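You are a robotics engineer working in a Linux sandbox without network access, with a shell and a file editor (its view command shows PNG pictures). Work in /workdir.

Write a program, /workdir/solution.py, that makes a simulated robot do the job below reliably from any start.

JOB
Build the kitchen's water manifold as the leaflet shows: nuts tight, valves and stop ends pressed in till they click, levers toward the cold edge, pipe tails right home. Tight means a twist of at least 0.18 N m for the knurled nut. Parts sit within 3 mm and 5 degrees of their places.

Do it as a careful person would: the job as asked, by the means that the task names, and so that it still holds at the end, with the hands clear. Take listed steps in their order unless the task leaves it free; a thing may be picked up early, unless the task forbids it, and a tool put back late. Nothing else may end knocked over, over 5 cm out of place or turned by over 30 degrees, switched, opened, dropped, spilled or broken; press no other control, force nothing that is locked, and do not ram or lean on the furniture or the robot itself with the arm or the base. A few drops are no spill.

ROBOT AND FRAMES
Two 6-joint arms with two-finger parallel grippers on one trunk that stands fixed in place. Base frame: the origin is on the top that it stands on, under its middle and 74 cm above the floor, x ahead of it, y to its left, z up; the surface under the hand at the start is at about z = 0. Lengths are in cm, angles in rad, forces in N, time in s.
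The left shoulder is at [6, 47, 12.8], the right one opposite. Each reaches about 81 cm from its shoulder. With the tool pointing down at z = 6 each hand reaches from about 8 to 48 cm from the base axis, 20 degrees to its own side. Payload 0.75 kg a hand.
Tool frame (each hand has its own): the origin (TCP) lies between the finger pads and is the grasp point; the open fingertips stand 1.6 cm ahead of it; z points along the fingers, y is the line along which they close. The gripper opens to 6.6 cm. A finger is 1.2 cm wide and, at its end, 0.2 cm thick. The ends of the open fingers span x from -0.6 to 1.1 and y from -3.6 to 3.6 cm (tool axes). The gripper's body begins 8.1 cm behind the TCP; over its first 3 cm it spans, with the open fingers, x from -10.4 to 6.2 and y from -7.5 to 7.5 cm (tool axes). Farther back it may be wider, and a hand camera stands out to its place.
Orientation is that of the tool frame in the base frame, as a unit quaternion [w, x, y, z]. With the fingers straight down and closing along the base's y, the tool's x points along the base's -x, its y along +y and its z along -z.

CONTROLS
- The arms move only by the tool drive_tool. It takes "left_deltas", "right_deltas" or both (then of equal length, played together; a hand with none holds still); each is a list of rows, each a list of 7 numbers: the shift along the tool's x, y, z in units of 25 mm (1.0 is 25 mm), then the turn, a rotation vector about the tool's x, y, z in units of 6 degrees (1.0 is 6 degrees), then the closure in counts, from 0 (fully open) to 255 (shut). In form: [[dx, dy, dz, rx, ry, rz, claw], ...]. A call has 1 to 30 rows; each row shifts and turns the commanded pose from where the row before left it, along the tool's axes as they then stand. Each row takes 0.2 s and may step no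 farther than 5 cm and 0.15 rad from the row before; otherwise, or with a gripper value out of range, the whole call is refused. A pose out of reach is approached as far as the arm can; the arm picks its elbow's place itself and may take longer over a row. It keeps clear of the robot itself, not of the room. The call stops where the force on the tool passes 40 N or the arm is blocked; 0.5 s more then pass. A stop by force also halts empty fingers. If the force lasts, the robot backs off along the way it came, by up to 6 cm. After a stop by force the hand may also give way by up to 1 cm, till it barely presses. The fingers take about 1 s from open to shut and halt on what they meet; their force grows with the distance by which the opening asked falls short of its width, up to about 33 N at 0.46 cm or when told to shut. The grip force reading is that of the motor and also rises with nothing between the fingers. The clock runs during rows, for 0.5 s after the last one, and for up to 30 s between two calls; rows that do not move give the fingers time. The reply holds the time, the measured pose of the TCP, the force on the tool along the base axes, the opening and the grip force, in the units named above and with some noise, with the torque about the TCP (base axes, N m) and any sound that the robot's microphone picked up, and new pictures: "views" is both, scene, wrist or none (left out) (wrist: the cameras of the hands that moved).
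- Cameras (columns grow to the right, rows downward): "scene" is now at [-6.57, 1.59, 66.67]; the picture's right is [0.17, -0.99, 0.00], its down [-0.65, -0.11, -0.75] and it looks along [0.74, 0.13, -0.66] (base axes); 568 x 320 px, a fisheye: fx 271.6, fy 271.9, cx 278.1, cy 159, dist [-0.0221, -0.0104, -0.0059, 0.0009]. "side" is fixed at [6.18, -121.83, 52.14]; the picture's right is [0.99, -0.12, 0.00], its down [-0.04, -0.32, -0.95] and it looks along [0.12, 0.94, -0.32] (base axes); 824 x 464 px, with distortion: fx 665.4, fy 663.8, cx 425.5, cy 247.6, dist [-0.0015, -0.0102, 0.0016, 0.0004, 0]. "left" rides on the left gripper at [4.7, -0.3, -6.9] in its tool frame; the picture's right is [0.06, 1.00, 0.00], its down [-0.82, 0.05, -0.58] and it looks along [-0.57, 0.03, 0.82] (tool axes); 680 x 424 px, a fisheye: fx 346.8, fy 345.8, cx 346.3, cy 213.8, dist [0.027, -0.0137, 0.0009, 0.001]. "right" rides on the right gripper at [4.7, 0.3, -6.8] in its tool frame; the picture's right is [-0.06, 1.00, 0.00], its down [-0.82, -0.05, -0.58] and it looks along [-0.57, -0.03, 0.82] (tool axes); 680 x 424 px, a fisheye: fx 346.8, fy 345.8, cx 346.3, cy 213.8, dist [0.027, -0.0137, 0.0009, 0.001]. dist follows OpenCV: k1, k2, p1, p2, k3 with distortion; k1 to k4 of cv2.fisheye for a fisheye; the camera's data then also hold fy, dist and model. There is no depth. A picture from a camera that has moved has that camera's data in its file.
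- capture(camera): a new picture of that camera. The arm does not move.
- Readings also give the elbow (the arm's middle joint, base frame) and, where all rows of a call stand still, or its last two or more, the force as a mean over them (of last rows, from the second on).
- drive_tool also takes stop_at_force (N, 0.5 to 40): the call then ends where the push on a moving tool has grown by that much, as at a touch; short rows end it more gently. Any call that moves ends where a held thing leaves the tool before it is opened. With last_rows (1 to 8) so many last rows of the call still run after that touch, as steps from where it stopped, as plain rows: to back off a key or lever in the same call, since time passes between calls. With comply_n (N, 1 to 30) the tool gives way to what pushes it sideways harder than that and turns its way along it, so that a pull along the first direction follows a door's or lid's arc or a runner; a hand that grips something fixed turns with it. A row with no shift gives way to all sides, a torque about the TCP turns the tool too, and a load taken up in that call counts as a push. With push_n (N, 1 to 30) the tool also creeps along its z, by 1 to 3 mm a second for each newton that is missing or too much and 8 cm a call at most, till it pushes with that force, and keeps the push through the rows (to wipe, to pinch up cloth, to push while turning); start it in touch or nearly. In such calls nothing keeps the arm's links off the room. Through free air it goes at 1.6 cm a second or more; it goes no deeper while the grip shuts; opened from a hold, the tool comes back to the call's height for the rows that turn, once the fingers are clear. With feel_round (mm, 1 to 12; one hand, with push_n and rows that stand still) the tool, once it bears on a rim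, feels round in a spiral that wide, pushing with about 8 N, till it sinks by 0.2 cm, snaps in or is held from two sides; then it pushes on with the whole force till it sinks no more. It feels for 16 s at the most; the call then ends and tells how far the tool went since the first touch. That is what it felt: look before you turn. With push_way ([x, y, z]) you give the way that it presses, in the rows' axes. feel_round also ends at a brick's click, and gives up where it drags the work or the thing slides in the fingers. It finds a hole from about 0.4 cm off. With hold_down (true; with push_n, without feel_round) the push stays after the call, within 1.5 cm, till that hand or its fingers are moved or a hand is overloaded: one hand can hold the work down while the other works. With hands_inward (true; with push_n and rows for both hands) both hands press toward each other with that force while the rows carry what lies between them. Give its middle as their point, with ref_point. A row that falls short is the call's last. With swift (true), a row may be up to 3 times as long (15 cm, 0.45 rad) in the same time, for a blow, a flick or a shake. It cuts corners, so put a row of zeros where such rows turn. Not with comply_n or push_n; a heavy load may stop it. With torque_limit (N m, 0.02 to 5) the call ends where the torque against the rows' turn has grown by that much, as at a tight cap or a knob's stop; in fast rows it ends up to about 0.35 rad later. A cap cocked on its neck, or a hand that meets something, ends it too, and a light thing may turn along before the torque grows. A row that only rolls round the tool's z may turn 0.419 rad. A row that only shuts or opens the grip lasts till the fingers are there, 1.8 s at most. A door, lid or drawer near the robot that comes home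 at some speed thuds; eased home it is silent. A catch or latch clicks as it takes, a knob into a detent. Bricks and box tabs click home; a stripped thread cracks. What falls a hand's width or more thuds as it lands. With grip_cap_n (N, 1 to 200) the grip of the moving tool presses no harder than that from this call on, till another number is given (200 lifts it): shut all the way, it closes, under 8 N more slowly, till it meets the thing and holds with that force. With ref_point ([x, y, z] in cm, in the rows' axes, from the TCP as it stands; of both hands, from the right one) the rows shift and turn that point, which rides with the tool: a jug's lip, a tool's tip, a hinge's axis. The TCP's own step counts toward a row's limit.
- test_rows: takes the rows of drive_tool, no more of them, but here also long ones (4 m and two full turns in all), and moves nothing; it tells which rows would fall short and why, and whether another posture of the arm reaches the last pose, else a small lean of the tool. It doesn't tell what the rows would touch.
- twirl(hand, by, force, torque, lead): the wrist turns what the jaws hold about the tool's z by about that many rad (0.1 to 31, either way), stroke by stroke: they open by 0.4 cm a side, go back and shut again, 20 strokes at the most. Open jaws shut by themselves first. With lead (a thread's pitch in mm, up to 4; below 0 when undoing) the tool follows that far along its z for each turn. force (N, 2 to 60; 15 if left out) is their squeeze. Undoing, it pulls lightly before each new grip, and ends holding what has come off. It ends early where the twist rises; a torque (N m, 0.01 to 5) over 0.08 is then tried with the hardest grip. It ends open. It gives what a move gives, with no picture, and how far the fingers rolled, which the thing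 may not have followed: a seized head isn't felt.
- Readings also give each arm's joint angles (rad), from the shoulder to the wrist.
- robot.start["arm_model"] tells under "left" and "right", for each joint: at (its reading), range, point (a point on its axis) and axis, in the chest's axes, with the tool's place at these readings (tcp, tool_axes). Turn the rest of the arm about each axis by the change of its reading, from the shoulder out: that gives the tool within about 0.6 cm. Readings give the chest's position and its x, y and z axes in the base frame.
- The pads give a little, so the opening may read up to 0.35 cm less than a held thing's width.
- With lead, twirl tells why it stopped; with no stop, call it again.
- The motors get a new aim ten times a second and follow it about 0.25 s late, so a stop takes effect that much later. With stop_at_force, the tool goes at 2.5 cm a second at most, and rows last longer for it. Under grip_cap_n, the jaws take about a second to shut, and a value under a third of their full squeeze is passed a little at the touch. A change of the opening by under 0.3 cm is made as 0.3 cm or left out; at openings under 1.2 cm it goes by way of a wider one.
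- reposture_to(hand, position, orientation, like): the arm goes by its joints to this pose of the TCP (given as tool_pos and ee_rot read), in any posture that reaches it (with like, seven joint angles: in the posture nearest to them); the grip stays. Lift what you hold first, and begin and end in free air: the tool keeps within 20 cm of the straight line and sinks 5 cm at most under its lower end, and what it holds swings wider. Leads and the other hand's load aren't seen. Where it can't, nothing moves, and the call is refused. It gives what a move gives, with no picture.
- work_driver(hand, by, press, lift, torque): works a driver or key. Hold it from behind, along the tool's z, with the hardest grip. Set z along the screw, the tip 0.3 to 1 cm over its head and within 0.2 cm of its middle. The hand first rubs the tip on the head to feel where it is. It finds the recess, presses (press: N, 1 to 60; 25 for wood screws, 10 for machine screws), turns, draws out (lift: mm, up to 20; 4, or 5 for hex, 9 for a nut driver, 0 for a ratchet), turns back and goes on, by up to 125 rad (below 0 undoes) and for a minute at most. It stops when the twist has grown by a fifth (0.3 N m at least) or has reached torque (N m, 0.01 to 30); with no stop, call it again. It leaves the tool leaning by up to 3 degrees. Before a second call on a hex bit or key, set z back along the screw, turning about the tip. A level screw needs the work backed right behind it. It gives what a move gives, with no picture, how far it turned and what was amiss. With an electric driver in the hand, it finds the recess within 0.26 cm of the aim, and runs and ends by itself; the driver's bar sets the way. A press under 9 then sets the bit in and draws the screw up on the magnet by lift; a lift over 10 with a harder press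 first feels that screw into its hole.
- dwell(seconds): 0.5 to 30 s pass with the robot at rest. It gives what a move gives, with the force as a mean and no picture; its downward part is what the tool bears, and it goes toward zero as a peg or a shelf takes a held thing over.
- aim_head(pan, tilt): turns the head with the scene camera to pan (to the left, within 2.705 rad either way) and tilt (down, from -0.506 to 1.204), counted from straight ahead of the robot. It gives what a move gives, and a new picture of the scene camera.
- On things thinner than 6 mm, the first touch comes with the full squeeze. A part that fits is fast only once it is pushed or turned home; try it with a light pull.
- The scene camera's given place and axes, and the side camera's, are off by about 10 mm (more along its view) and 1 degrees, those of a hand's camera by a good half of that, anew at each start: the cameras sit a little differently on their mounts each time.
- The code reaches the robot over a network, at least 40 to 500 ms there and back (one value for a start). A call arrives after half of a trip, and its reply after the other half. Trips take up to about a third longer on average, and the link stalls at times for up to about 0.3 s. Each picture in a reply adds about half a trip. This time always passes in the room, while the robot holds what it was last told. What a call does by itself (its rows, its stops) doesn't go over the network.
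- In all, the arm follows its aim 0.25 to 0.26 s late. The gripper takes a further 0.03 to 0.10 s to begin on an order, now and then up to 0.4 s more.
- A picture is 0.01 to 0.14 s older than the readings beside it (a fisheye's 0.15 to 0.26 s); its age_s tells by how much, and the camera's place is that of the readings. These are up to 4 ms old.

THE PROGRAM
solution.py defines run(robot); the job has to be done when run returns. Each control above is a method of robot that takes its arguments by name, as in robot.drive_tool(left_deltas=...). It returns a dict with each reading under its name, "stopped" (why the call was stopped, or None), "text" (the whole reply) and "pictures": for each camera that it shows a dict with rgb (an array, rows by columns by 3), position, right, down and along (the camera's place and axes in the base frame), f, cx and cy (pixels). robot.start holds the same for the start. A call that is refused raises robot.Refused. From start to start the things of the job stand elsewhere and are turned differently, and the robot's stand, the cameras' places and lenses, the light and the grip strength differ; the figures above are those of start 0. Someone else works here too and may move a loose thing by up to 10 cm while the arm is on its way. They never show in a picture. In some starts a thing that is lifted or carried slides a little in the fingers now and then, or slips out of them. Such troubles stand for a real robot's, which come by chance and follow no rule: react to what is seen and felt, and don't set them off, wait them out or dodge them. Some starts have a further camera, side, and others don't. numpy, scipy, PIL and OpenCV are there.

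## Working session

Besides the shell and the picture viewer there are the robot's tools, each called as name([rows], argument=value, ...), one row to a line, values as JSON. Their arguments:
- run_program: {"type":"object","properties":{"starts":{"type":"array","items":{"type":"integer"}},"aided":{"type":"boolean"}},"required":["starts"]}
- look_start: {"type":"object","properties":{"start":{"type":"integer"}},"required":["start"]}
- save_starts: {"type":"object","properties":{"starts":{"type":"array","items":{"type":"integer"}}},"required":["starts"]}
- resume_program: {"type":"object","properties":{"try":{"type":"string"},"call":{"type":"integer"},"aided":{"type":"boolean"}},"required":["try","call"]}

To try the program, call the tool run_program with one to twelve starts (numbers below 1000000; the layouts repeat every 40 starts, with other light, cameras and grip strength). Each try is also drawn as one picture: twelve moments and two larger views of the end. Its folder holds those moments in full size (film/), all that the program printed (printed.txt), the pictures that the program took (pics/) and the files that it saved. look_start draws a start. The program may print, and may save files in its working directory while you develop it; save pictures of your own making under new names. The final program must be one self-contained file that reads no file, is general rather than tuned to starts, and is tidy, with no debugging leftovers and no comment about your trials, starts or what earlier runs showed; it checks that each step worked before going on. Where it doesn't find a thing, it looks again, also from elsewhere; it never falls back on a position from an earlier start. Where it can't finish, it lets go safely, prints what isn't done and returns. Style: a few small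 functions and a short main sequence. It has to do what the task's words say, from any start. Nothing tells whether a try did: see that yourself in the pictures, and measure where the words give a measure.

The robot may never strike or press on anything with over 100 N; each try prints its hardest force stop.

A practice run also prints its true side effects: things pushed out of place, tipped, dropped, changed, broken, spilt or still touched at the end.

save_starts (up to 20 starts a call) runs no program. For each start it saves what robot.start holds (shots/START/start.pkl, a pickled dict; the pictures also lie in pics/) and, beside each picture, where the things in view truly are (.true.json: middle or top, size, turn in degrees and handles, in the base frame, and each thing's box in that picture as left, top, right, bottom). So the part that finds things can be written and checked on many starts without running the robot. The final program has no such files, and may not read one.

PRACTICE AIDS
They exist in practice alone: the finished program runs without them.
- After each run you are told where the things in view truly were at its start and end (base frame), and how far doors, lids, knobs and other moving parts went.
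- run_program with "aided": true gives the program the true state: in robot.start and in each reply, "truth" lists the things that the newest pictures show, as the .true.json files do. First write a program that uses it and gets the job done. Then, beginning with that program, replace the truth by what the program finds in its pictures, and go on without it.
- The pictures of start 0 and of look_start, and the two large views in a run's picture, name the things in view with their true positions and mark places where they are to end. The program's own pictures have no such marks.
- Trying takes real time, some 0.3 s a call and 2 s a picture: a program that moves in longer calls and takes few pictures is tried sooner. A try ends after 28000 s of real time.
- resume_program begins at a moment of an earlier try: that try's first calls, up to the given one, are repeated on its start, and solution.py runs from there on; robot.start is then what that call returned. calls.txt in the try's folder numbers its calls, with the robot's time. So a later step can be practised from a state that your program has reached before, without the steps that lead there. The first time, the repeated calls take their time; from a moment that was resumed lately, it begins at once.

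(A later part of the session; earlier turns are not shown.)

```bash
cd /workdir; cat src/a_geom.py src/b_shapes.py src/c_parts.py
```

```text
"""Builds the water manifold of the leaflet. Lengths in cm, poses as 4 x 4 matrices in the base frame."""
from collections import namedtuple
from contextlib import suppress
from functools import cache, cached_property

import cv2
import numpy as np
from numpy.linalg import inv, norm
from scipy.spatial import ConvexHull
from scipy.spatial.transform import Rotation

DEG = np.pi / 180
UP = np.array([0.0, 0.0, 1.0])


class Mishap(Exception):
    """A step did not go as planned."""


# ---------------------------------------------------------------- poses

def turn(x=0.0, y=0.0, z=0.0):
    out = np.eye(4)
    out[:3, :3] = cv2.Rodrigues(np.array([x, y, z], float))[0]
    return out


def shift(x=0.0, y=0.0, z=0.0):
    out = np.eye(4)
    out[:3, 3] = x, y, z
    return out


def step(six):
    """The pose given by a rotation vector and a shift."""
    return shift(*six[3:]) @ turn(*six[:3])


def gap(a, b):
    """The step that leads from pose a to pose b, in a's axes."""
    d = inv(a) @ b
    return np.r_[Rotation.from_matrix(d[:3, :3]).as_rotvec(), d[:3, 3]]


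def apply(pose, points):
    return np.asarray(points, float) @ pose[:3, :3].T + pose[:3, 3]


def unit(v):
    return v / (norm(v, axis=-1, keepdims=True) + 1e-12)


def heading(v):
    return np.arctan2(v[1], v[0])


def turns(every, span=360):
    return np.arange(0, span, every) * DEG


def improve(misses, x, spread, slack):
    """One robust least-squares step for x, which is expected within spread of 0; also the data's certainty."""
    now = misses(x)
    slopes = np.array([misses(x + 1e-4 * nudge) - now for nudge in np.eye(len(x))]).T / 1e-4
    weights = 1 / (4 * (slack ** 2 + now ** 2))
    certainty = slopes.T @ (slopes * weights[:, None])
    return x - np.linalg.solve(certainty + np.diag(spread ** -2.0), slopes.T @ (now * weights) + x / spread ** 2), certainty


def hand_pose(point, azimuth, lean=0.0):
    """A tool at the point with its fingers down, leaning so that they point toward the azimuth."""
    return shift(*point) @ turn(z=azimuth) @ turn(y=np.pi - lean)

# ---------------------------------------------------------------- shapes

COLOURS = {"red": (200, 45, 45), "blue": (45, 85, 170), "copper": (165, 75, 35), "brass": (190, 140, 30),
           "white": (200, 200, 200), "black": (45, 45, 45), "hole": (5, 5, 5), "wood": (200, 165, 115)}


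class Solid:
    """A convex piece of a thing. Its outline is sought in the pictures unless it is not sharp."""

    def __init__(self, corners, colour=None, sharp=True):
        self.corners, self.colour, self.sharp = np.array(corners, float), colour, sharp and colour is not None
        self.faces = np.unique(ConvexHull(self.corners).equations.round(5), axis=0)
        self.middle = self.corners.mean(0)
        self.radius = norm(self.corners - self.middle, axis=1).max()

    def distance(self, points):
        return (points @ self.faces[:, :3].T + self.faces[:, 3]).max(-1)

    def entry(self, eye, rays):
        """How far each ray runs before it meets the solid."""
        near = np.flatnonzero(norm(np.cross(rays, self.middle - eye), axis=1) < self.radius)
        slope = rays[near] @ self.faces[:, :3].T + 1e-12
        run = -(self.faces[:, :3] @ eye + self.faces[:, 3]) / slope
        enter, leave = np.where(slope < 0, run, 0).max(1), np.where(slope > 0, run, np.inf).min(1)
        out = np.full(len(rays), np.inf)
        out[near] = np.where(enter < leave, enter, np.inf)
        return out

    def outline(self, eye, spacing):
        """Points on the outline as seen from the eye, and the outward normals there."""
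        look = unit(self.middle - eye)
        offsets = self.corners - eye
        if (offsets @ look).min() < 0.1:
            return np.zeros((0, 3)), np.zeros((0, 3))
        flat = offsets @ np.linalg.svd(look[None])[2][1:].T / (offsets @ look)[:, None]
        ring = cv2.convexHull(flat.astype(np.float32), returnPoints=False).ravel()
        first, second = self.corners[ring], self.corners[np.roll(ring, -1)]
        across = np.cross(unit(first - eye), unit(second - eye))
        run = np.r_[0, np.cumsum(norm(across, axis=1))]
        side, share = np.divmod(np.interp(np.arange(spacing / 2, run[-1], spacing), run, np.arange(len(run))), 1)
        side = side.astype(int)
        normals = unit(across * -np.sign(across @ look)[:, None])
        return first[side] + share[:, None] * (second - first)[side], normals[side]


def block(xs, ys, zs, colour=None, sharp=True):
    return Solid([(x, y, z) for x in xs for y in ys for z in zs], colour, sharp)


def rod(radius, zs, colour=None, sharp=True, at=np.eye(4), sides=24):
    angles = np.arange(sides) * 2 * np.pi / sides
    return Solid(apply(at, [(radius * np.cos(a), radius * np.sin(a), z) for a in angles for z in zs]), colour, sharp)


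class Thing:
    def __init__(self, name, solids, pose):
        self.name, self.solids, self.pose = name, solids, pose
        corners = np.vstack([solid.corners for solid in solids])
        self.low, self.high = corners.min(0), corners.max(0)

    def at(self, pose):
        return Thing(self.name, self.solids, pose)

    def distance(self, points, colour=None):
        local = apply(inv(self.pose), points)
        return np.min([s.distance(local) for s in self.solids if colour in (None, s.colour)], axis=0)


def skin(solids, spacing):
    """Points all over the solids, about this far apart."""
    points = [solid.corners for solid in solids]
    for corners in points[:]:
        pairs = corners[ConvexHull(corners).simplices[:, [[0, 1], [1, 2], [2, 0]]].reshape(-1, 2)]
        points += [np.linspace(a, b, 2 + int(norm(b - a) / spacing)) for a, b in pairs]
    points = np.vstack(points)
    return points[np.unique(np.round(points / spacing), axis=0, return_index=True)[1]]


def joined(things):
    """The things as one, in the frame of the first."""
    first = things[0]
    return Thing(first.name, [Solid(apply(inv(first.pose) @ thing.pose, solid.corners), solid.colour, solid.sharp)
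                              for thing in things for solid in thing.solids], first.pose)


class Relief:
    """The height of whatever stands on the bench, cell by cell."""
    CELL, CORNER, SIZE = 0.15, np.float32([-20, -75]), (640, 1000)

    def __init__(self, things):
        self.tops = {0: np.zeros(self.SIZE[::-1], np.float32)}
        pieces = [apply(thing.pose, solid.corners) for thing in things for solid in thing.solids]
        for corners in sorted(pieces, key=lambda corners: corners[:, 2].max()):
            cv2.fillConvexPoly(self.tops[0], cv2.convexHull(self.cells(corners)), corners[:, 2].max())

    def cells(self, points):
        return np.clip((points[..., :2] - self.CORNER) / self.CELL, 0, np.float32(self.SIZE) - 1).astype(np.int32)

    def headroom(self, points, margin=0):
        """How high each point is above the highest thing within the margin."""
        if margin not in self.tops:
            size = 2 * round(margin / self.CELL) + 1
            self.tops[margin] = cv2.dilate(self.tops[0], cv2.getStructuringElement(cv2.MORPH_ELLIPSE, (size, size)))
        cells = self.cells(points)
        return points[..., 2] - self.tops[margin][cells[..., 1], cells[..., 0]]

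    def crowding(self, tools, points):
        """A price for each tool pose, which grows as the tool's points come near to things."""
        prices, points = np.zeros(len(tools)), np.float32(points)
        for chunk in np.array_split(np.arange(len(tools)), 1 + len(tools) // 500):
            placed = points @ np.float32(tools[chunk, :3, :3].swapaxes(1, 2)) + np.float32(tools[chunk, None, :3, 3])
            placed[..., 2] += 0.15 + 0.15 * np.minimum(points[:, 2], 0)
            for margin, price in (0.9, 0.15), (0.6, 0.4), (0.3, 1.2), (0.15, 3), (0, np.inf):
                near = self.headroom(placed, margin).min(1) < 0
                chunk, placed = chunk[near], placed[near]
                prices[chunk] = price
        return prices


# ---------------------------------------------------------------- the parts, each in its own frame

def fingers(opening):
    solids = []
    for side in (1, -1):
        tip = [(0.93, -0.03, 1.6), (-0.1, -0.03, 1.6), (0.93, 0.15, 1.5), (-0.1, 0.15, 1.5)]
        waist = [(1.44, 1.6, -1.4), (-1.25, 0.31, -1.4), (1.3, 0.0, -1.4), (-1.0, 1.6, -1.4)]
        root = [(2.5, 4.2, -6.2), (-3.1, 0.85, -6.2), (2.0, 0.6, -6.2), (-2.5, 4.2, -6.2)]
        for corners, sharp in ((tip + waist, True), (waist + root, False)):
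            solids.append(Solid([(x, side * (opening / 2 + y), z) for x, y, z in corners], "black", sharp))
    return solids


HAND_BODY = [block((-3.5, 3.5), (-7.5, 7.5), (-11, -8.1)), block((3, 6.2), (-2, 2), (-11, -5.5)),
             block((-10.4, -3.5), (-3, 3), (-14, -10.3)), rod(4.5, (-24, -11), sides=8)]


@cache
def hand_points(opening):
    return np.vstack([skin(fingers(opening)[::2], 0.6), skin(fingers(opening)[1::2], 1.2), skin(HAND_BODY, 2.5)])


PORTS, ROW, STUD, FLOOR = (-7.2, -2.4, 2.4, 7.2), 4.0, 10.8, 1.4


def plate():
    solids = [block((-13.5, 13.5), (-8.5, 8.5), (0, 0.8), "white", False)]
    for side, colour in ((1, "red"), (-1, "blue")):
        solids += [block((-8.5, 8.5), side * np.array(ys), (0.8, 0.82), colour) for ys in ((2.6, 5.4), (6.7, 8.1))]
        solids.append(rod(0.3, (0.8, 5.4), "white", False, shift(x=side * STUD), 8))
        for xs in (9.6, 12.1), (-12.1, -9.6):
            solids += [block(xs, side * (ROW + np.array(ys)), (0.8, top), "black", False)
                       for ys, top in (((-2, -1.35), 2.8), ((-1.35, 1.35), FLOOR), ((1.35, 2), 2.8))]
        solids += [block(xs, side * (ROW + np.array([-2, 2])), (0.8, top), "black", False)
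                   for xs, top in (((-12.5, -12.1), 1.7), ((12.1, 12.5), 2.8))]
    return solids


def manifold(colour):
    section = [(a * y, 1.3 + b * z) for a in (1, -1) for b in (1, -1) for y, z in ((1.3, 0.87), (0.87, 1.3))]
    along = shift(z=1.3) @ turn(y=np.pi / 2) @ turn(z=np.pi / 6)
    solids = [Solid([(x, y, z) for x in (-12, 12) for y, z in section], "brass"),
              rod(0.75, (-13.2, -12), "brass", False, along, 8), rod(1.3, (-15.25, -13.2), colour, True, along, 6)]
    for x in PORTS:
        solids += [rod(1.19, (3.85, 4.3), colour, True, shift(x)), rod(1.05, (2.6, 3.85), "brass", False, shift(x), 12)]
    return solids


def clamp():
    solids = [block((-5.8, 5.8), (-1, 1), (1.38, 1.4), "white"), block((-5.8, 5.8), (-1, 1), (0.92, 1.38)),
              block((-5.4, 5.4), (-1, 1), (0.9, 0.92), "white"), rod(0.35, (1.4, 1.41), "hole"), rod(0.35, (0.89, 0.9), "hole")]
    for xs in (-5.8, -5.4), (5.4, 5.8):
        solids += [block(xs, (-1, 1), (0.02, 0.92)), block(xs, (-1, 1), (0, 0.02), "white")]
    return solids


def nut():
    return [rod(1.22, (0.5, 1.6), "black"), rod(0.7, (0, 0.5), "black"), rod(0.31, (1.6, 1.61), "hole"),
            rod(0.31, (-0.01, 0), "hole")]


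def valve(colour):
    return [rod(0.75, (0, 1.5), "white"), rod(1.27, (1.5, 5.4), colour), rod(1.32, (5.4, 5.85), "white"),
            rod(1.27, (5.85, 6), colour), block((-0.35, 0.35), (-2.35, -1.8), (2.15, 4.75), "white"),
            block((-0.35, 0.35), (-1.8, -1.2), (2.5, 3.3), "white", False)]


def stop_end():
    return [rod(1.19, (1.5, 3), "black"), rod(0.75, (0, 1.5), "black")]


def pipe():
    return [rod(0.755, (0, 7), "copper"), rod(0.65, (7, 7.01), "hole"), rod(0.65, (-0.01, 0), "hole")]


HOLES, RACK_TOP = [(6.4 * i, 5.4 * k) for i in range(-1, 2) for k in range(-2, 3)], 2.5


def rack():
    return ([block((-9.6, 9.6), (-13.5, 13.5), (0, RACK_TOP))]
            + [rod(0.85, (RACK_TOP, RACK_TOP + 0.02), "hole", True, shift(*hole), 16) for hole in HOLES])
```

```bash
cd /workdir; cat src/d_sight.py src/e_arm.py
```

```text
# ---------------------------------------------------------------- sight

def picture_pose(picture):
    u, _, v = np.linalg.svd(np.array([picture["right"], picture["down"], picture["along"]]).T)
    return shift(*picture["position"]) @ turn(*Rotation.from_matrix(u @ v).as_rotvec())


def contrast(inner, outer):
    """Weights of red, green and blue that tell one colour from another beside it, whatever the shade."""
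    a, b = unit(np.array(COLOURS[inner], float)), unit(np.array(COLOURS[outer or "wood"], float))
    if inner == outer:
        return np.zeros(3)
    if inner in ("black", "hole"):
        return -b / 2
    if outer in ("black", "hole"):
        return a / 2
    return unit(a - (a @ b) * b)


class View:
    """A hand camera's picture, with the readings that belong to it."""

    def __init__(self, arm):
        self.arm, self.joints, self.reading, self.opening = arm, arm.joints, arm.reading, arm.opening
        self.picture = arm.reply["pictures"][arm.side]
        self.rgb = self.picture["rgb"].astype(np.float32)
        self.told, self.likenesses = picture_pose(self.picture), {}
        self.place()

    def place(self):
        correction = self.arm.correction(self.joints)
        self.pose, self.tool = correction @ self.told @ self.arm.mount, correction @ self.reading
        self.fingers = Thing("fingers", fingers(self.opening), self.tool)
        self.clear = self.shows(np.indices(self.rgb.shape[:2])[::-1].transpose(1, 2, 0)).astype(np.float32)
        for solid in self.fingers.solids:
            rim = self.pixels(apply(self.tool, solid.outline(apply(inv(self.tool), self.pose[:3, 3]), 0.02)[0]))
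            if len(rim):
                cv2.fillPoly(self.clear, [rim.astype(np.int32)], 0)

    def pixels(self, points):
        p, local = self.picture, (points - self.pose[:3, 3]) @ self.pose[:3, :3]
        radius = norm(local[..., :2], axis=-1, keepdims=True) + 1e-9
        angle = np.arctan2(radius, local[..., 2:])
        bent = angle * np.polyval([*p["dist"][::-1], 1], np.minimum(angle, 1.4) ** 2)
        return local[..., :2] * bent / radius * (p["f"], p["fy"]) + (p["cx"], p["cy"])

    def shows(self, pixels):
        size = np.array(self.rgb.shape[1::-1])
        return ((pixels > 4) & (pixels < size - 5)).all(-1) & (norm(pixels - size / 2, axis=-1) < 0.53 * size[0])

    def sample(self, pixels, image=None):
        return cv2.remap(self.rgb if image is None else image, pixels.astype(np.float32), None, cv2.INTER_LINEAR,
                         borderMode=cv2.BORDER_REPLICATE)

    def cast(self, points, things):
        """For the rays toward these points: the solids that they meet first, and how far away."""
        solids, runs = [None], [np.full(len(points), 1e3)]
        for thing in things:
            eye = apply(inv(thing.pose), self.pose[:3, 3])
            rays = unit(points - self.pose[:3, 3]) @ thing.pose[:3, :3]
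            solids += thing.solids
            runs += [solid.entry(eye, rays) for solid in thing.solids]
        return np.array(solids)[np.argmin(runs, 0)], np.min(runs, 0)


class Edges:
    """The visible outline of a thing in one view, and where the picture has it."""

    def __init__(self, view, thing, others):
        self.view = view
        eye, focal = apply(inv(thing.pose), view.pose[:3, 3]), view.picture["f"]
        sharp = [solid for solid in thing.solids if solid.sharp]
        outlines = [solid.outline(eye, 4 / focal) for solid in sharp]
        owners = np.repeat(sharp, [len(points) for points, _ in outlines])
        points, normals = (np.vstack(column) for column in zip(*outlines))
        depth = norm(points - eye, axis=1)
        aside = normals * depth[:, None] / focal
        scene = [thing, *others] + [view.fingers] * (thing.name != "fingers")
        inner, _ = view.cast(apply(thing.pose, points - 1.5 * aside), scene)
        outer, run = view.cast(apply(thing.pose, points + 2 * aside), scene)
        weights = np.array([contrast(a.colour, b and b.colour) for a, b in zip(owners, outer)]).reshape(-1, 3)
        keep = (inner == owners) & (run > depth - 0.6) & weights.any(1)
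        keep &= view.shows(view.pixels(apply(thing.pose, points)))
        self.points, self.aside, self.weights, self.owners = points[keep], aside[keep], weights[keep], owners[keep]
        self.scale = focal / np.median(depth) if len(depth) else 1

    def seek(self, pose, reach):
        """Looks for the strongest edge within reach (cm) of each point."""
        self.targets = self.view.pixels(apply(pose, self.points))
        self.normals = unit(self.view.pixels(apply(pose, self.points + self.aside)) - self.targets)
        self.width = max(2.0, reach * self.scale)
        self.found = np.zeros(len(self.points), bool)
        if not len(self.points):
            return
        steps = np.arange(-self.width - 2, self.width + 2.01, 0.5)
        lines = self.targets[:, None] + steps[:, None] * self.normals[:, None]
        along = self.normals[:, None, ::-1] * (1, -1)
        profile = np.einsum("nlc,nc->nl", sum(self.view.sample(lines + k * along) for k in (-1, 0, 1)), self.weights)
        slope = cv2.GaussianBlur(np.gradient(profile, axis=1) / -1.5, (9, 1), 1.4)[:, 3:-3]
        peaks = (slope[:, 1:-1] >= slope[:, :-2]) & (slope[:, 1:-1] >= slope[:, 2:])
        best = np.argmax(slope[:, 1:-1] * peaks * (1 - 0.4 * abs(steps[4:-4]) / self.width), 1)
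        before, peak, after = (slope[np.arange(len(best)), best + k] for k in range(3))
        offset = steps[4 + best] + np.clip(0.25 * (before - after) / (before - 2 * peak + after - 1e-9), -0.5, 0.5)
        self.targets = self.targets + offset[:, None] * self.normals
        self.found = (peak > 2) & (peak >= before) & (peak >= after)

    def misses(self, pose):
        return ((self.view.pixels(apply(pose, self.points)) - self.targets) * self.normals).sum(1)[self.found]


def fit(thing, views, others, give, reach=0.7, frame=None):
    """A copy of the thing, moved till its outline lies on the pictures' edges; give tells how freely it may turn
    about and shift along the frame's axes, or its own. Its support is the share of the outline that was found."""
    def misses(six):
        return np.concatenate([edge.misses(frame @ step(six) @ local) for edge in edges])

    frame = thing.pose if frame is None else frame
    fitted, local, six = thing.at(thing.pose), inv(frame) @ thing.pose, np.zeros(6)
    for share in (1, 0.7, 0.4, 0.2, 0.1, 0.1):
        edges = [Edges(view, fitted, others) for view in views]
        for edge in edges:
            edge.seek(fitted.pose, share * reach)
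        slack = np.concatenate([np.full(edge.found.sum(), max(0.6, edge.width / 4)) for edge in edges])
        for _ in range(4):
            six, fitted.certainty = improve(misses, six, np.array(give), slack)
        fitted.pose = frame @ step(six) @ local
    fitted.seen = sum(len(edge.points) for edge in edges)
    fitted.support = (abs(misses(six)) < 2 * slack).sum() / (fitted.seen + 5)
    return fitted


def best_fit(thing, view, others, give, frame, motions, enough):
    """Like fit, but where the support is not enough, the thing is also sought after each of the frame's motions."""
    def attempt(motion):
        return fit(thing.at(frame @ motion @ inv(frame) @ thing.pose), [view], others, give, frame=frame)

    near = attempt(np.eye(4))
    far = max(map(attempt, motions), key=lambda seen: seen.support) if near.support < enough else near
    return far if far.support > near.support + 0.08 and far.seen > near.seen / 2 else near


def likeness(view, colour):
    """A picture that is 1 where the view has this colour, and 0 where it has not."""
    if colour not in view.likenesses:
        red, green, blue = np.log(cv2.GaussianBlur(view.rgb, (0, 0), 0.7) + 15).transpose(2, 0, 1)
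        warm, cool = red - green, blue - green
        around = cv2.medianBlur(np.uint8(np.clip(128 + 200 * (cool - warm), 0, 255)), 61) / 200 - 0.64
        bright = cv2.medianBlur(np.uint8(40 * red), 61) / 40
        tests = {"red": [warm - 0.5, 2 * (cool + 0.35)], "blue": [cool - warm - 0.6],
                 "copper": [warm - 0.42, -0.25 - cool], "brass": [-0.7 - cool, 0.6 - warm],
                 "white": [1.5 * (cool - warm - around - 0.1), 0.35 - abs(cool - warm), green - bright + 0.5],
                 "black": [bright - 0.45 - red, 0.4 - abs(cool - warm)],
                 "hole": [np.maximum(bright - 0.35 - green, warm - 0.42)]}[colour]
        view.likenesses[colour] = np.clip(0.5 + np.min(tests, 0) / 0.25, 0, 1).astype(np.float32)
    return view.likenesses[colour]


def filling(views, colour, points):
    """How well each point of a grid has the colour in the views that show it, steep views counting most."""
    total, seen = 0, 0.01
    for view in views:
        pixels = view.pixels(points)
        weight = view.sample(pixels, view.clear) * unit(points - view.pose[:3, 3])[..., 2] ** 6
        total, seen = total + weight * view.sample(pixels, likeness(view, colour)), seen + weight
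    return (total / seen).astype(np.float32)


def search(thing, marks, views, area, yaws, count):
    """Likely poses of a thing that may be shifted within the area and turned by any of the yaws.
    Each mark is a colour and a height at which the thing is cut and compared with the views."""
    cell = 0.25
    half = int((max(norm(apply(thing.pose, s.corners)[:, :2], axis=1).max() for s in thing.solids) + 1) / cell)
    own = np.stack(np.meshgrid(*[np.arange(-half, half + 1) * cell] * 2), -1)
    floor = np.stack(np.meshgrid(*(np.arange(low - half * cell, high + half * cell, cell) for low, high in area)), -1)
    scores = 0
    for colour, height in marks:
        inside = (thing.distance(np.insert(own, 2, height, -1), colour) < 0).astype(np.float32)
        rim = cv2.dilate(inside, cv2.getStructuringElement(cv2.MORPH_ELLIPSE, (9, 9))) - inside
        pattern, filled = inside / inside.sum() - rim / rim.sum(), filling(views, colour, np.insert(floor, 2, height, -1))
        turned = (cv2.warpAffine(pattern, cv2.getRotationMatrix2D((half, half), -yaw / DEG, 1), pattern.shape) for yaw in yaws)
        scores = scores + np.array([cv2.matchTemplate(filled, one, cv2.TM_CCORR) for one in turned]) / len(marks)
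    best, found = scores.max(0), []
    while len(found) < count and best.max() > 0.15:
        row, column = np.unravel_index(best.argmax(), best.shape)
        yaw = yaws[scores[:, row, column].argmax()]
        found.append((best.max(), shift(*floor[row + half, column + half]) @ turn(z=yaw) @ thing.pose))
        cv2.circle(best, (int(column), int(row)), 7, 0, -1)
    return found


# ---------------------------------------------------------------- arms

UPPER, FORE, HAND, CRANK = np.hypot(5.95, 30), 30.0, 19.975, np.arctan2(5.95, 30)
JOINT_LOW = np.array([-2.9, -1.2, 0.45, -2.2, 0.3, -2.98])
JOINT_HIGH = np.array([2.9, 1.18, 2.8, 2.2, 2.14, 2.98])
DRAG = np.array([0.17, 0.96, 0.47, 0.14, 0.19, 0.26]) * DEG
HOOK = np.array([0.9, 1.0, 1.2, 1.1, 1.1, 1.1]) * DEG
STIFFNESS = np.array([100, 290, 370, 50, 60, 12]) * 100.0
ROW_UNITS = np.array([6 * DEG] * 3 + [2.5] * 3)
FULL_OPENING, CAMERA = 6.6, np.array([4.7, 0, -6.8])


def lower_limits(load):
    """The joints' lower limits. With a manifold the elbow has to stay well bent, or its friction reads as a blow."""
    return JOINT_LOW + (0, 0, 0.4 * bool(load and "manifold" in load.name), 0, 0, 0)


class Arm:
    """One arm. Its readings are corrected by joint offsets and a camera mount that calibrate() finds,
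    and its commands lead each joint by the friction that it drags and the load that bends it."""

    def __init__(self, robot, side):
        self.robot, self.side, self.sign = robot, side, 1 if side == "left" else -1
        self.shoulder, self.home = np.array([6.0, 47.0 * self.sign, 12.8]), hand_pose((34, 52 * self.sign, 27), 0)
        self.offsets, self.mount = np.zeros(6), np.eye(4)
        self.claw, self.held, self.hold, self.width, self.clicked = 0, None, None, 0.0, False
        self.take(robot.start)
        self.restart()

    def take(self, reply):
        w, x, y, z = reply[self.side + "_ee_rot"]
        self.reading = shift(*reply[self.side + "_tool_pos"]) @ turn(*Rotation.from_quat([x, y, z, w]).as_rotvec())
        self.joints = np.delete(reply[self.side + "_joint angles"], 2)
        self.opening, self.reply = reply[self.side + "_opening"], reply
        self.twist = -self.reading[:3, 2] @ reply[self.side + "_wrist_torque"]
        self.force = norm(reply[self.side + "_force"])
        self.clicked |= any(line.startswith("heard") and "snap" in line for line in reply["text"].splitlines())
        if self.held:
            self.held.pose = self.pose @ inv(self.hold)

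    def restart(self):
        self.command, self.aim, self.known = self.reading, self.joints, False
        self.lead, self.trim, self.press = np.zeros(6), np.zeros(6), 0.0

    def align(self):
        """Tells the robot the command afresh, as it drifts over many rows and is lost at a stop."""
        if not self.known:
            self.command, self.known = self.reading, True
        x, y, z, w = Rotation.from_matrix(self.command[:3, :3]).as_quat()
        with suppress(self.robot.Refused):
            self.take(self.robot.reposture_to(hand=self.side, position=self.command[:3, 3].tolist(),
                                              orientation=[w, x, y, z], like=np.insert(self.joints, 2, 0).tolist()))

    def forward(self, q):
        s = -self.sign
        return (shift(*self.shoulder) @ turn(z=s * q[0]) @ turn(y=q[1]) @ shift(5.95, 0, 30) @ turn(y=q[2])
                @ shift(z=FORE) @ turn(z=s * q[3]) @ turn(y=q[4]) @ turn(z=s * q[5]) @ shift(z=HAND))

    def pose_at(self, q):
        return self.forward(q + self.offsets)

    def joints_for(self, poses):
        x, y, z = np.moveaxis(poses[..., :3, 3] - HAND * poses[..., :3, 2] - self.shoulder, -1, 0)
        swing, s = np.arctan2(y, x), -self.sign
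        bend = np.arccos(np.clip((x * x + y * y + z * z - UPPER ** 2 - FORE ** 2) / (2 * UPPER * FORE), -1, 1))
        rise = np.arctan2(np.hypot(x, y), z) - np.arctan2(FORE * np.sin(bend), UPPER + FORE * np.cos(bend))
        east, north, up = np.moveaxis(poses[..., :3, :3], (-2, -1), (0, 1))
        out, across = east * np.cos(swing) + north * np.sin(swing), north * np.cos(swing) - east * np.sin(swing)
        cos, sin = np.cos(rise + bend), np.sin(rise + bend)
        under, along = out * cos - up * sin, out * sin + up * cos
        return np.stack([s * swing, rise - CRANK, bend + CRANK, s * np.arctan2(across[2], under[2]),
                         np.arccos(np.clip(along[2], -1, 1)), s * np.arctan2(along[1], -along[0])], -1) - self.offsets

    def room(self, poses, load=None):
        """How far (rad) the joints stay inside their working range at these poses; below 0 is out of reach."""
        q = self.joints_for(poses)
        return np.minimum(q - lower_limits(load), JOINT_HIGH - q).min(-1)

    def within_reach(self, pose):
        """The pose, drawn toward the shoulder if the arm is too short for it."""
        inward = unit((self.shoulder - pose[:3, 3]) * (1, 1, 0))
        while self.joints_for(pose)[2] < lower_limits(self.held)[2] and inward @ (self.shoulder - pose[:3, 3]) > 20:
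            pose = shift(*inward / 4) @ pose
        return pose

    def sag(self, q):
        """How far the arm's weight, less the force with which it is to press down, bends each joint."""
        def energy(q):
            tool = self.pose_at(q)
            return 480 * np.cos(q[1] + CRANK) + (10.6 - self.press) * tool[2, 3] - 8.1 * HAND * tool[2, 2]
        return (energy(q) - np.array([energy(q + nudge) for nudge in 1e-4 * np.eye(6)])) / 1e-4 / STIFFNESS

    def correction(self, q):
        return self.pose_at(q) @ inv(self.forward(q))

    @property
    def pose(self):
        return self.correction(self.joints) @ self.reading

    def at_home(self):
        return norm(self.pose[:3, 3] - self.home[:3, 3]) < 5

    def path(self, goals, pace=3.0):
        """Joint angles, a row each, along straight lines through the goals where the joints allow it."""
        rows = [self.aim]
        for goal in goals:
            a, b, start = rows[-1], self.joints_for(goal), self.pose_at(rows[-1])
            count = int(np.ceil(max(norm(goal[:3, 3] - start[:3, 3]) / pace, abs(b - a).sum() / 0.25,
                                    norm(gap(start, goal)[:3]) / 0.1, abs(b - a)[5] / 0.1, 1)))
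            shares = np.linspace(0, 1, count + 1)[1:, None]
            swung = a + shares * (b - a)
            straight = np.array([self.pose_at(q) for q in swung])
            straight[:, :3, 3] = start[:3, 3] + shares * (goal[:3, 3] - start[:3, 3])
            rows += list(self.joints_for(straight) if self.room(straight).min() > -0.05 else swung)
        return rows[1:]

    def drive(self, rows, views="none", **options):
        """Plays the rows; returns why the arm stopped short, or None."""
        self.take(self.robot.drive_tool(**{self.side + "_deltas": [[*map(float, row), self.claw] for row in rows]},
                                        views=views, **options))
        if self.reply["stopped"]:
            note("  STOP", self.reply["stopped"], self.pose[:3, 3])
            self.restart()
        if self.held and self.opening < self.width - 0.6:
            name, self.held = self.held.name, None
            raise Mishap(f"the {name} slipped out of the fingers")
        return self.reply["stopped"]

    def follow(self, path, rest=0, views="none", **options):
        """Goes along the joint angles. Returns whether the torque limit, if one is given, ended the move."""
        if not self.known:
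            self.align()
        rows = []
        for q in [*path, *[path[-1]] * rest]:
            self.lead, self.aim = np.clip(self.lead + (q - self.aim) / (0.15 * DEG), -1, 1), q
            first, six = self.command, gap(self.command, self.forward(q + DRAG * self.lead + self.trim - self.sag(q)))
            count = int(np.ceil(max(norm(six[:3]) / 0.145, norm(six[3:]) / 4.8, 1)))
            for share in np.linspace(0, 1, count + 1)[1:]:
                rows.append(np.roll(gap(self.command, first @ step(share * six)) / ROW_UNITS, 3))
                self.command = first @ step(share * six)
        for first in range(0, len(rows), 30):
            if stop := self.drive(rows[first:first + 30], views if first + 30 >= len(rows) else "none", **options):
                if "torque grew" not in stop:
                    raise Mishap(f"the {self.side} arm {stop}")
                return True
        return False

    def move(self, *goals, pace=3.0, **options):
        self.follow(self.path([self.within_reach(goal) for goal in goals], pace), **options)

    def settle(self, goal, way, tolerance, point=(0, 0, 0)):
        """Brings a point of the tool exactly to its place, with each joint ready to go on along the way."""
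        q = self.joints_for(goal)
        away = q - self.joints_for(shift(*way) @ goal)
        self.follow(self.path([goal], 1.2))
        for _ in range(4):
            miss = apply(self.pose, point) - apply(goal, point)
            note("  settle", miss, (q - self.joints) / DEG, self.trim / DEG)
            if norm(np.cross(miss, way)) < tolerance and norm(miss) < 0.3:
                break
            hook = HOOK * np.where(abs(away) > 0.2 * DEG, np.sign(away), np.where(self.lead > 0, -1, 1))
            self.trim = self.trim + (q - self.joints) * (self.lead * hook < -0.5 * HOOK)
            self.follow(self.path([self.pose_at(q + hook)], 1.5) + [q + share * hook for share in np.linspace(1, 0, 8)])

    def wound(self, q):
        """How far the hand is rolled in the sense that tightens."""
        return -self.sign * q[5]

    def wind(self, angle, **options):
        """Rolls the hand about its own axis to this angle, the other joints staying as they are."""
        end = np.r_[self.aim[:5], -self.sign * angle]
        return self.follow(np.linspace(self.aim, end, 2 + int(norm(end - self.aim) / 0.13))[1:], **options)

    def nudge(self, angle):
        """Turns the command a little about the hand's axis."""
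        self.command = self.command @ turn(z=angle)
        self.drive([(0, 0, 0, 0, 0, angle / ROW_UNITS[0])])

    def bear(self, force):
        """Presses straight down with this force, and no other, from where the hand stands."""
        self.aim, self.lead, self.press = self.joints, np.zeros(6), force
        self.follow([self.aim], rest=1)

    def grip(self, opening, force=200):
        self.claw = int(round(255 * np.clip(1 - opening / FULL_OPENING, 0, 1)))
        self.drive(np.zeros((2, 6)), grip_cap_n=force)
```

```bash
cd /workdir; cat src/f_calib.py src/g_kinds.py src/h_bench.py
```

```text
# ---------------------------------------------------------------- calibration

WORKPLACE = np.array([28.0, 4.0, 0.0])
PLATE_MARKS = [("red", 0.81), ("blue", 0.81)]
MOUNT_SPREAD = np.array([0.5 * DEG] * 3 + [0.5, 0.5, 1.0])
OFFSET_SPREAD = np.array([1.2, 0.4, 0.4, 3, 3, 3]) * DEG


def sight_fingers(view):
    starts = [view.fingers.at(view.tool @ shift(x, 0, z)) for x in (-0.7, 0.7) for z in (-1.6, 0, 1.6)]
    return max((fit(start, [view], [], [0.02] * 3 + [1] * 3, 1.0) for start in starts), key=lambda f: f.support)


def sight_plate(view, guess, doubt, yaws):
    area = [(middle - doubt, middle + doubt) for middle in guess.pose[:2, 3]]
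    poses = search(guess.at(np.eye(4)), PLATE_MARKS, [view], area, yaws, 3)
    fits = [fit(guess.at(pose), [view], [], [0.1] * 3 + [2] * 3, 0.9) for _, pose in poses]
    return max((f for f in fits if f.support > 0.7 and f.seen > 100), key=lambda f: f.support * f.seen, default=None)


def adjust(arms, plate, sightings):
    """Finds the joint offsets, the camera mounts and the plate's pose that explain the sightings best."""
    def settle(x):
        plate.pose = flat @ shift(*x[:2]) @ turn(z=x[2])
        for arm, own in zip(arms, x[3:].reshape(-1, 12)):
            arm.offsets, arm.mount = own[:6], step(own[6:])

    def misses(x):
        settle(x)
        return np.concatenate([
            root @ gap(view.told @ view.arm.mount @ seen,
                       view.reading if name == "fingers" else inv(view.arm.correction(view.joints)) @ plate.pose)
            for view, name, seen, root in sightings])

    flat = shift(*plate.pose[:2, 3]) @ turn(z=heading(plate.pose[:, 0]))
    spread = np.concatenate([[10, 10, 0.5]] + [OFFSET_SPREAD, MOUNT_SPREAD] * len(arms))
    x = np.zeros(len(spread))
    for _ in range(8):
        x, _ = improve(lambda x: misses(x) / 6, x, spread, 0.4)
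    return misses(x)


def sighting(view, thing):
    floor = np.diag([0.1 * DEG] * 3 + [0.02] * 3) ** 2
    doubt = inv(thing.certainty + 1e-3 * np.eye(6)) + floor
    return view, thing.name, inv(view.pose) @ thing.pose, np.linalg.cholesky(inv(doubt)).T


def facing(target, azimuth, lean, distance, roll=0.0):
    """A tool pose whose camera has the target this far away, in the clear part of its picture."""
    pose = hand_pose((0, 0, 0), azimuth, lean) @ turn(x=roll)
    return shift(*(target - apply(pose, CAMERA + distance * np.array([-0.33, 0, 0.94])))) @ pose


TOUR = [(0, .45, 0), (-.7, .1, .3), (-1.5, -.1, -.3), (-1.6, .4, .2), (-.6, -.4, 0), (0, .1, -.35), (.7, -.3, .3),
        (1.6, .1, -.3), (1.5, -.4, .2), (.7, .5, 0), (.2, .6, .3), (-.4, .6, -.3)]


def calibrate(arms):
    """Each hand looks at its own fingers, and at the plate from many sides. Returns the plate."""
    board, sightings, known = Thing("plate", plate(), shift(*WORKPLACE)), [], False
    for arm in arms:
        arm.move(arm.home)
    for arm in arms:
        views = []
        for swing, lean, roll in TOUR * 2:
            middle = board.pose[:3, 3]
            goal = arm.within_reach(facing(middle, heading(middle - arm.shoulder) + swing, lean, 27, roll))
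            if len(views) == len(TOUR) or arm.room(goal) < 0 or (goal @ shift(z=-HAND))[0, 3] < 14:
                continue
            arm.move(goal, rest=2, views="wrist")
            view = View(arm)
            if len(views) < 2:
                sightings.append(sighting(view, sight_fingers(view)))
                adjust(arms, board, sightings)
                view.place()
            yaws = heading(board.pose[:, 0]) + np.arange(-8, 9, 4) * DEG if known else np.arange(0, 360, 5) * DEG
            seen = sight_plate(view, board, 7 if known else 20, yaws)
            if seen:
                board.pose, known = seen.pose, True
                views.append(view)
                sightings.append(sighting(view, seen))
                misses = adjust(arms, board, sightings)
                note("cal", arm.side, round(seen.support, 2), seen.seen, np.median(abs(misses)), abs(misses).max())
        arm.move(arm.home)
    return board


# ---------------------------------------------------------------- kinds of parts

HOLD = np.dtype([("pose", float, (4, 4)), ("width", float), ("price", float)])
SPARE, PAD = 1.0, (0.3, 0, 0.9)
ROUND, ENDS = turns(15), turns(180)
FROM_ABOVE = np.array([0, 8, -8, 16, -16, 24, -24, 32, -32, 42, -42]) * DEG
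FROM_ASIDE = np.array([90, -90, 75, -75, 105, -105]) * DEG
FROM_BELOW = [np.pi]
PEG_FEET = {"red valve": 1.2, "blue valve": 1.2, "stop end": 1.2, "pipe": 0.8}


def lying(radius, length, roll=0):
    return shift(z=radius) @ turn(y=np.pi / 2) @ turn(z=roll) @ shift(z=-length / 2)


def overturned(height):
    return shift(z=height) @ turn(x=np.pi)


def pinches(point, width, azimuths, leans, pad=PAD, price=0):
    """Holds that bring a place on the pads to a point of the part: the tool's pose in the part's frame, the width
    and a price. Leaning back costs extra, as the part then hides its seat from the camera."""
    return [(hand_pose(point, azimuth, lean) @ inv(shift(*pad)), width, price + 0.6 * (-1 < lean < -0.2))
            for azimuth in azimuths for lean in leans]


class Kind:
    """A part's shape and number, the turns that leave it the same, the ways to hold it, and the ways it may rest:
    each of these is a pose with marks and yaws for search()."""

    def __init__(self, name, solids, count, symmetry, pinches, rests):
        self.name, self.solids, self.count, self.pinches, self.rests = name, solids, count, pinches, rests
        self.symmetry = np.array([turn(z=angle) for angle in symmetry])
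        self.points = skin(solids, 0.8)

    @cached_property
    def holds(self):
        shape = Thing(self.name, self.solids, np.eye(4))
        return np.array([(pose, width, price) for pose, width, price in self.pinches
                         if all(shape.distance(apply(pose, hand_points(width + spare))).min() > 0.08
                                for spare in (0.4, SPARE))], HOLD)


def manifold_kind(name, colour):
    return Kind(name, manifold(colour), 1, [0],
                [hold for x in (0, -1.5, 1.5, -3, 3) for hold in pinches((x, 0, 1), 2.6, ENDS, FROM_ABOVE, price=abs(x) / 3)],
                [(shift(z=0.6), [(colour, 4.7), (colour, 2.3), ("brass", 2)], turns(3))])


def valve_kind(colour):
    over_lever = [end + angle * DEG for end in ENDS for angle in (-24, -12, 0, 12, 24)]
    return Kind(colour + " valve", valve(colour), 3, [0],
                pinches((0, 0, 4.4), 2.6, ROUND, FROM_ABOVE) + pinches((0, 0, 2.8), 2.6, ROUND, FROM_ASIDE)
                + pinches((0, -0.5, 3), 3.6, over_lever, FROM_ASIDE, (0.3, 0, 0.6))
                + pinches((0, 0, 0.3), 1.5, ROUND, [*FROM_ASIDE[:2], *FROM_BELOW]),
                [(shift(z=1.2), [(colour, 7.1), ("white", 5.8)], turns(15))]
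                + [(lying(1.3, 6, roll * DEG), [(colour, 1.3), ("white", 0.7)], turns(10)) for roll in (20, 160)])


KINDS = {kind.name: kind for kind in (
    manifold_kind("hot manifold", "red"), manifold_kind("cold manifold", "blue"), valve_kind("red"), valve_kind("blue"),
    Kind("clamp", clamp(), 2, ENDS,
         [hold for x in (0, -1.5, 1.5, -4, 4) for hold in pinches((x, 0, 1.15), 2.0, ENDS, FROM_ABOVE, price=abs(x) / 4)]
         + [hold for x in (-3, 3) for hold in pinches((x, 0, 1.15), 2.0, ENDS, FROM_BELOW, (0.4, 0, 1.4))],
         [(shift(z=0.4), [("white", 1.79)], turns(5, 180)), (overturned(1.8), [("white", 0.89)], turns(5, 180))]),
    Kind("nut", nut(), 2, ROUND,
         pinches((0, 0, 1.05), 2.4, ROUND, [0, *FROM_ASIDE[:2], *FROM_BELOW], (0.2, 0, 0.95)),
         [(shift(z=0.4), [("black", 1.5)], [0]), (overturned(2), [("black", 1)], [0])]),
    Kind("stop end", stop_end(), 2, ROUND,
         pinches((0, 0, 2.35), 2.4, ROUND, [*FROM_ABOVE, *FROM_ASIDE[:2]])
         + pinches((0, 0, 0.4), 1.5, ROUND, [*FROM_ASIDE[:2], *FROM_BELOW]),
         [(shift(z=1.2), [("black", 4.1)], [0]), (lying(1.2, 4), [("black", 1.2)], turns(20)),
          (overturned(3), [("black", 1.4)], [0])]),
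    Kind("pipe", pipe(), 6, ROUND,
         [hold for z in (4.3, 5.2) for hold in pinches((0, 0, z), 1.5, ROUND, FROM_ABOVE[FROM_ABOVE > -0.2], price=z / 3 - 1.4)]
         + pinches((0, 0, 2.5), 1.5, ROUND, FROM_ASIDE, (0.3, 0, 1.05)),
         [(shift(z=0.8), [("copper", 7.7), ("copper", 5), ("copper", 3)], [0]),
          (lying(0.75, 7), [("copper", 0.75)], turns(10, 180))]))}


# ---------------------------------------------------------------- the bench and what is on it

# A seat's place is given on the plate. A part that is let down into it with the force may stop this much short.
Seat = namedtuple("Seat", "step name x y z yaw force short")
SEATS = ([Seat(1, name, 0, y, FLOOR, 0, 4, 0.5) for name, y in (("hot manifold", ROW), ("cold manifold", -ROW))]
         + [Seat(2, "clamp", x, 0, 3.1, np.pi / 2, 4, 0.5) for x in (-STUD, STUD)]
         + [Seat(3, "nut", x, 0, 4.5, 0, 4, 1.4) for x in (-STUD, STUD)]
         + [Seat(4, name, x, y, 4.28, 0, 12, 1) for name, y in (("red valve", ROW), ("blue valve", -ROW)) for x in PORTS[:3]]
         + [Seat(5, "stop end", PORTS[3], y, 4.28, 0, 12, 1) for y in (ROW, -ROW)]
         + [Seat(6, "pipe", x, y, 8.3, 0, 4, 1) for y in (ROW, -ROW) for x in PORTS[:3]])

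AREA = ((8, 56), (-60, 64))
LOOKOUTS = {"left": [(32, 54, -90), (32, 40, -90), (32, 27, -80), (40, 38, 0), (29, 34, -20), (24, 12, -55)],
            "right": [(27, -48, 85), (27, -35, 90), (27, -22, 80), (29, -40, 10), (25, -24, 35), (24, -6, 60)]}
ROBOT = ([rod(4.7, (0, 4.5)), rod(3.7, (0, 11))]
         + [block((-20, x), (-2.3, 2.3), (0, top)) for x, top in ((2.5, 15), (1.2, 18), (0, 21), (-3, 40))]
         + [rod(radius, (0, top), at=shift(6, y)) for y in (47, -47) for radius, top in ((10.3, 2), (9.3, 14), (5, 40))])
TRAY_AND_LEAFLET = ([block((11, 32), (-17, 13), (0, 7)), block((14, 30), (-15, 11), (7, 11))]
                    + [block((17.5 + x, 40), (16, 51), (0, 1.43 * (x + 1))) for x in range(14)])


def middle(thing):
    return apply(thing.pose, (thing.low + thing.high) / 2)


def upright(thing):
    return thing.pose[2, 2] > 0.9


def best_views(views, point, count=3):
    def worth(view):
        return view.sample(view.pixels(point[None, None]), view.clear)[0, 0] * unit(point - view.pose[:3, 3])[2] ** 6
    return sorted(views, key=worth, reverse=True)[:count]


def overlap(a, b):
    return b.distance(apply(a.pose, np.linspace(a.low, a.high, 11)[3:8])).min() < 0.1


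class Bench:
    """What is known of the things on the bench."""

    def __init__(self, arms):
        self.arms, self.failures = arms, 0
        self.fixtures = [Thing("robot", ROBOT, np.eye(4))]
        self.plate, self.rack, self.loose, self.fitted = None, None, [], {}

    def assembly(self):
        return [self.plate, *self.fitted.values()]

    def things(self, *but):
        return [thing for thing in [*self.assembly(), self.rack, *self.loose] if thing and thing not in but]

    def obstacles(self, *but):
        return self.things(*but) + self.fixtures

    def missing(self, name):
        return KINDS[name].count - sum(thing.name == name for thing in self.things())

    def seat_pose(self, seat):
        return self.plate.pose @ shift(seat.x, seat.y, seat.z) @ turn(z=seat.yaw)

    def due_seats(self):
        """The empty seats of the leaflet's first unfinished step, those farthest from the rack's arm first."""
        empty = [seat for seat in SEATS if seat not in self.fitted]
        return sorted((seat for seat in empty if seat.step == empty[0].step),
                      key=lambda seat: -norm(self.seat_pose(seat)[:3, 3] - self.arms[1].shoulder))

    def seat_of(self, part):
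        """The due seat that the part has entered, if any."""
        for seat in self.due_seats():
            offset = inv(self.seat_pose(seat)) @ part.pose
            if seat.name == part.name and offset[2, 2] > 0.98 and norm(offset[:2, 3]) < 0.5 and offset[2, 3] < 1.15:
                return seat
        return None

    def holes(self):
        return apply(self.rack.pose, np.insert(HOLES, 2, 0, 1))

    def bare_spots(self, points, relief):
        """Poses on the bench, between the arms, at which the points stay clear of everything."""
        poses = [self.rack.pose @ shift(x, y) @ turn(z=yaw)
                 for x in range(-15, 16, 3) for y in range(16, 41, 3) for yaw in turns(30)]
        return np.array([pose for pose in poses if relief.headroom(apply(pose, points), 1.5).min() > -0.1]).reshape(-1, 4, 4)

    def stands(self, kind, relief):
        """The poses in which a part can be set aside: in an empty hole of the rack, or on the bare bench."""
        if kind.name not in PEG_FEET:
            return self.bare_spots(kind.points, relief)
        spots = self.holes()[relief.headroom(self.holes(), 0.6) > -RACK_TOP - 0.1] + PEG_FEET[kind.name] * UP
        return np.array([shift(*spot) @ turn(z=yaw) for spot in spots for yaw in turns(30)]).reshape(-1, 4, 4)

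    def may_rest(self, thing, relief):
        if upright(thing) and thing.name in PEG_FEET:
            return norm((self.holes() - thing.pose[:3, 3]) / (1, 1, 1.8), axis=1).min() < 1.3
        heights = relief.headroom(apply(thing.pose, KINDS[thing.name].points))
        return np.median(heights) > 0 and heights.min() < 1.9

    def confirm(self, guess, views):
        """The guess fitted to the views, or None if they do not bear it out."""
        thing = fit(guess, best_views(views, middle(guess)), self.things(), (0.06, 0.06, 0.3, 1, 1, 0.4), frame=shift(*middle(guess)))
        if thing.support < 0.5 or thing.seen < 40:
            return None
        thing.support += 0.1 * upright(thing)
        thing.pose = shift(z=max(0, -apply(thing.pose, KINDS[thing.name].points)[:, 2].min())) @ thing.pose
        return thing

    def candidates(self, kind, views, floor):
        relief = Relief(self.obstacles(*self.loose))
        for rest, marks, yaws in kind.rests:
            shape = Thing(kind.name, kind.solids, shift(z=floor) @ rest)
            found = search(shape, [(colour, floor + height) for colour, height in marks], views, AREA, yaws, 80)
            guesses = [guess for guess in (shape.at(pose) for _, pose in found) if self.may_rest(guess, relief)]
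            for guess in guesses[:kind.count + 3]:
                if (thing := self.confirm(guess, views)) and self.may_rest(thing, relief):
                    yield thing
        for seat in self.due_seats() if self.failures and not floor else []:
            for height in (0, 0.8) if seat.name == kind.name else []:
                thing = self.confirm(Thing(kind.name, kind.solids, shift(z=height) @ self.seat_pose(seat)), views)
                if thing and self.seat_of(thing):
                    yield thing

    def find_plate(self, views):
        """Follows the plate, with all that is on it, if it was moved."""
        def attempt(pose):
            return fit(whole.at(pose), best_views(views, pose[:3, 3], 2), [], (0.003, 0.003, 0.1, 1, 1, 0.1))

        whole = joined(self.assembly())
        if attempt(whole.pose).support < 0.4:
            area = [(centre - 14, centre + 14) for centre in whole.pose[:2, 3]]
            marks = PLATE_MARKS + [("brass", 2.7)] * bool(self.fitted)
            poses = [whole.pose] + [pose for _, pose in search(whole.at(np.eye(4)), marks, views, area, turns(3), 4)]
            self.displace(self.assembly(), max(map(attempt, poses), key=lambda seen: seen.support).pose)

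    def find_rack(self, views):
        shape = Thing("rack", rack(), np.eye(4))
        found = search(shape, [("hole", RACK_TOP + 0.01)], views, ((12, 44), (-48, -8)), np.arange(-20, 21, 2) * DEG, 1)
        if not found:
            raise Mishap("the rack is not to be seen")
        if not self.rack:
            self.fixtures.append(Thing("tray and leaflet", TRAY_AND_LEAFLET, found[0][1]))
        self.rack = shape.at(found[0][1])

    def recognise(self, views):
        """Takes the best-supported candidates that do not overlap as the loose parts."""
        self.find_plate(views)
        self.find_rack(views)
        self.loose = []
        for floor in 0, RACK_TOP, 4:
            found = [thing for kind in KINDS.values() if self.missing(kind.name)
                     for thing in self.candidates(kind, views, floor)]
            for thing in sorted(found, key=lambda thing: -thing.support):
                note("   cand", thing.name, thing.support, thing.seen, middle(thing), thing.pose[2, 2])
                rivals = self.loose if self.seat_of(thing) else self.things(self.rack, self.plate)
                if (self.missing(thing.name) and not any(overlap(thing, known) or overlap(known, thing) for known in rivals)
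                        and self.confirm(thing, views)):
                    self.loose.append(thing)
        note("SURVEY missing", {name: self.missing(name) for name in KINDS if self.missing(name)})

    def displace(self, things, pose):
        """Moves the things, as one, so that the first has this pose; returns that motion."""
        motion = pose @ inv(things[0].pose)
        for thing in things:
            thing.pose = motion @ thing.pose
        return motion

    def locate(self, things, view):
        """Moves the things, which rest on the bench as one, to where the view shows them; returns that motion."""
        whole = joined(things)
        seen = fit(whole, [view], self.things(*things), (0.003, 0.003, 0.03, 0.5, 0.5, 0.1))
        note("  locate", whole.name, seen.support, seen.seen, gap(whole.pose, seen.pose) / U)
        if seen.support < 0.35:
            raise Mishap(f"the {whole.name} is not where it was")
        return self.displace(things, seen.pose)
```

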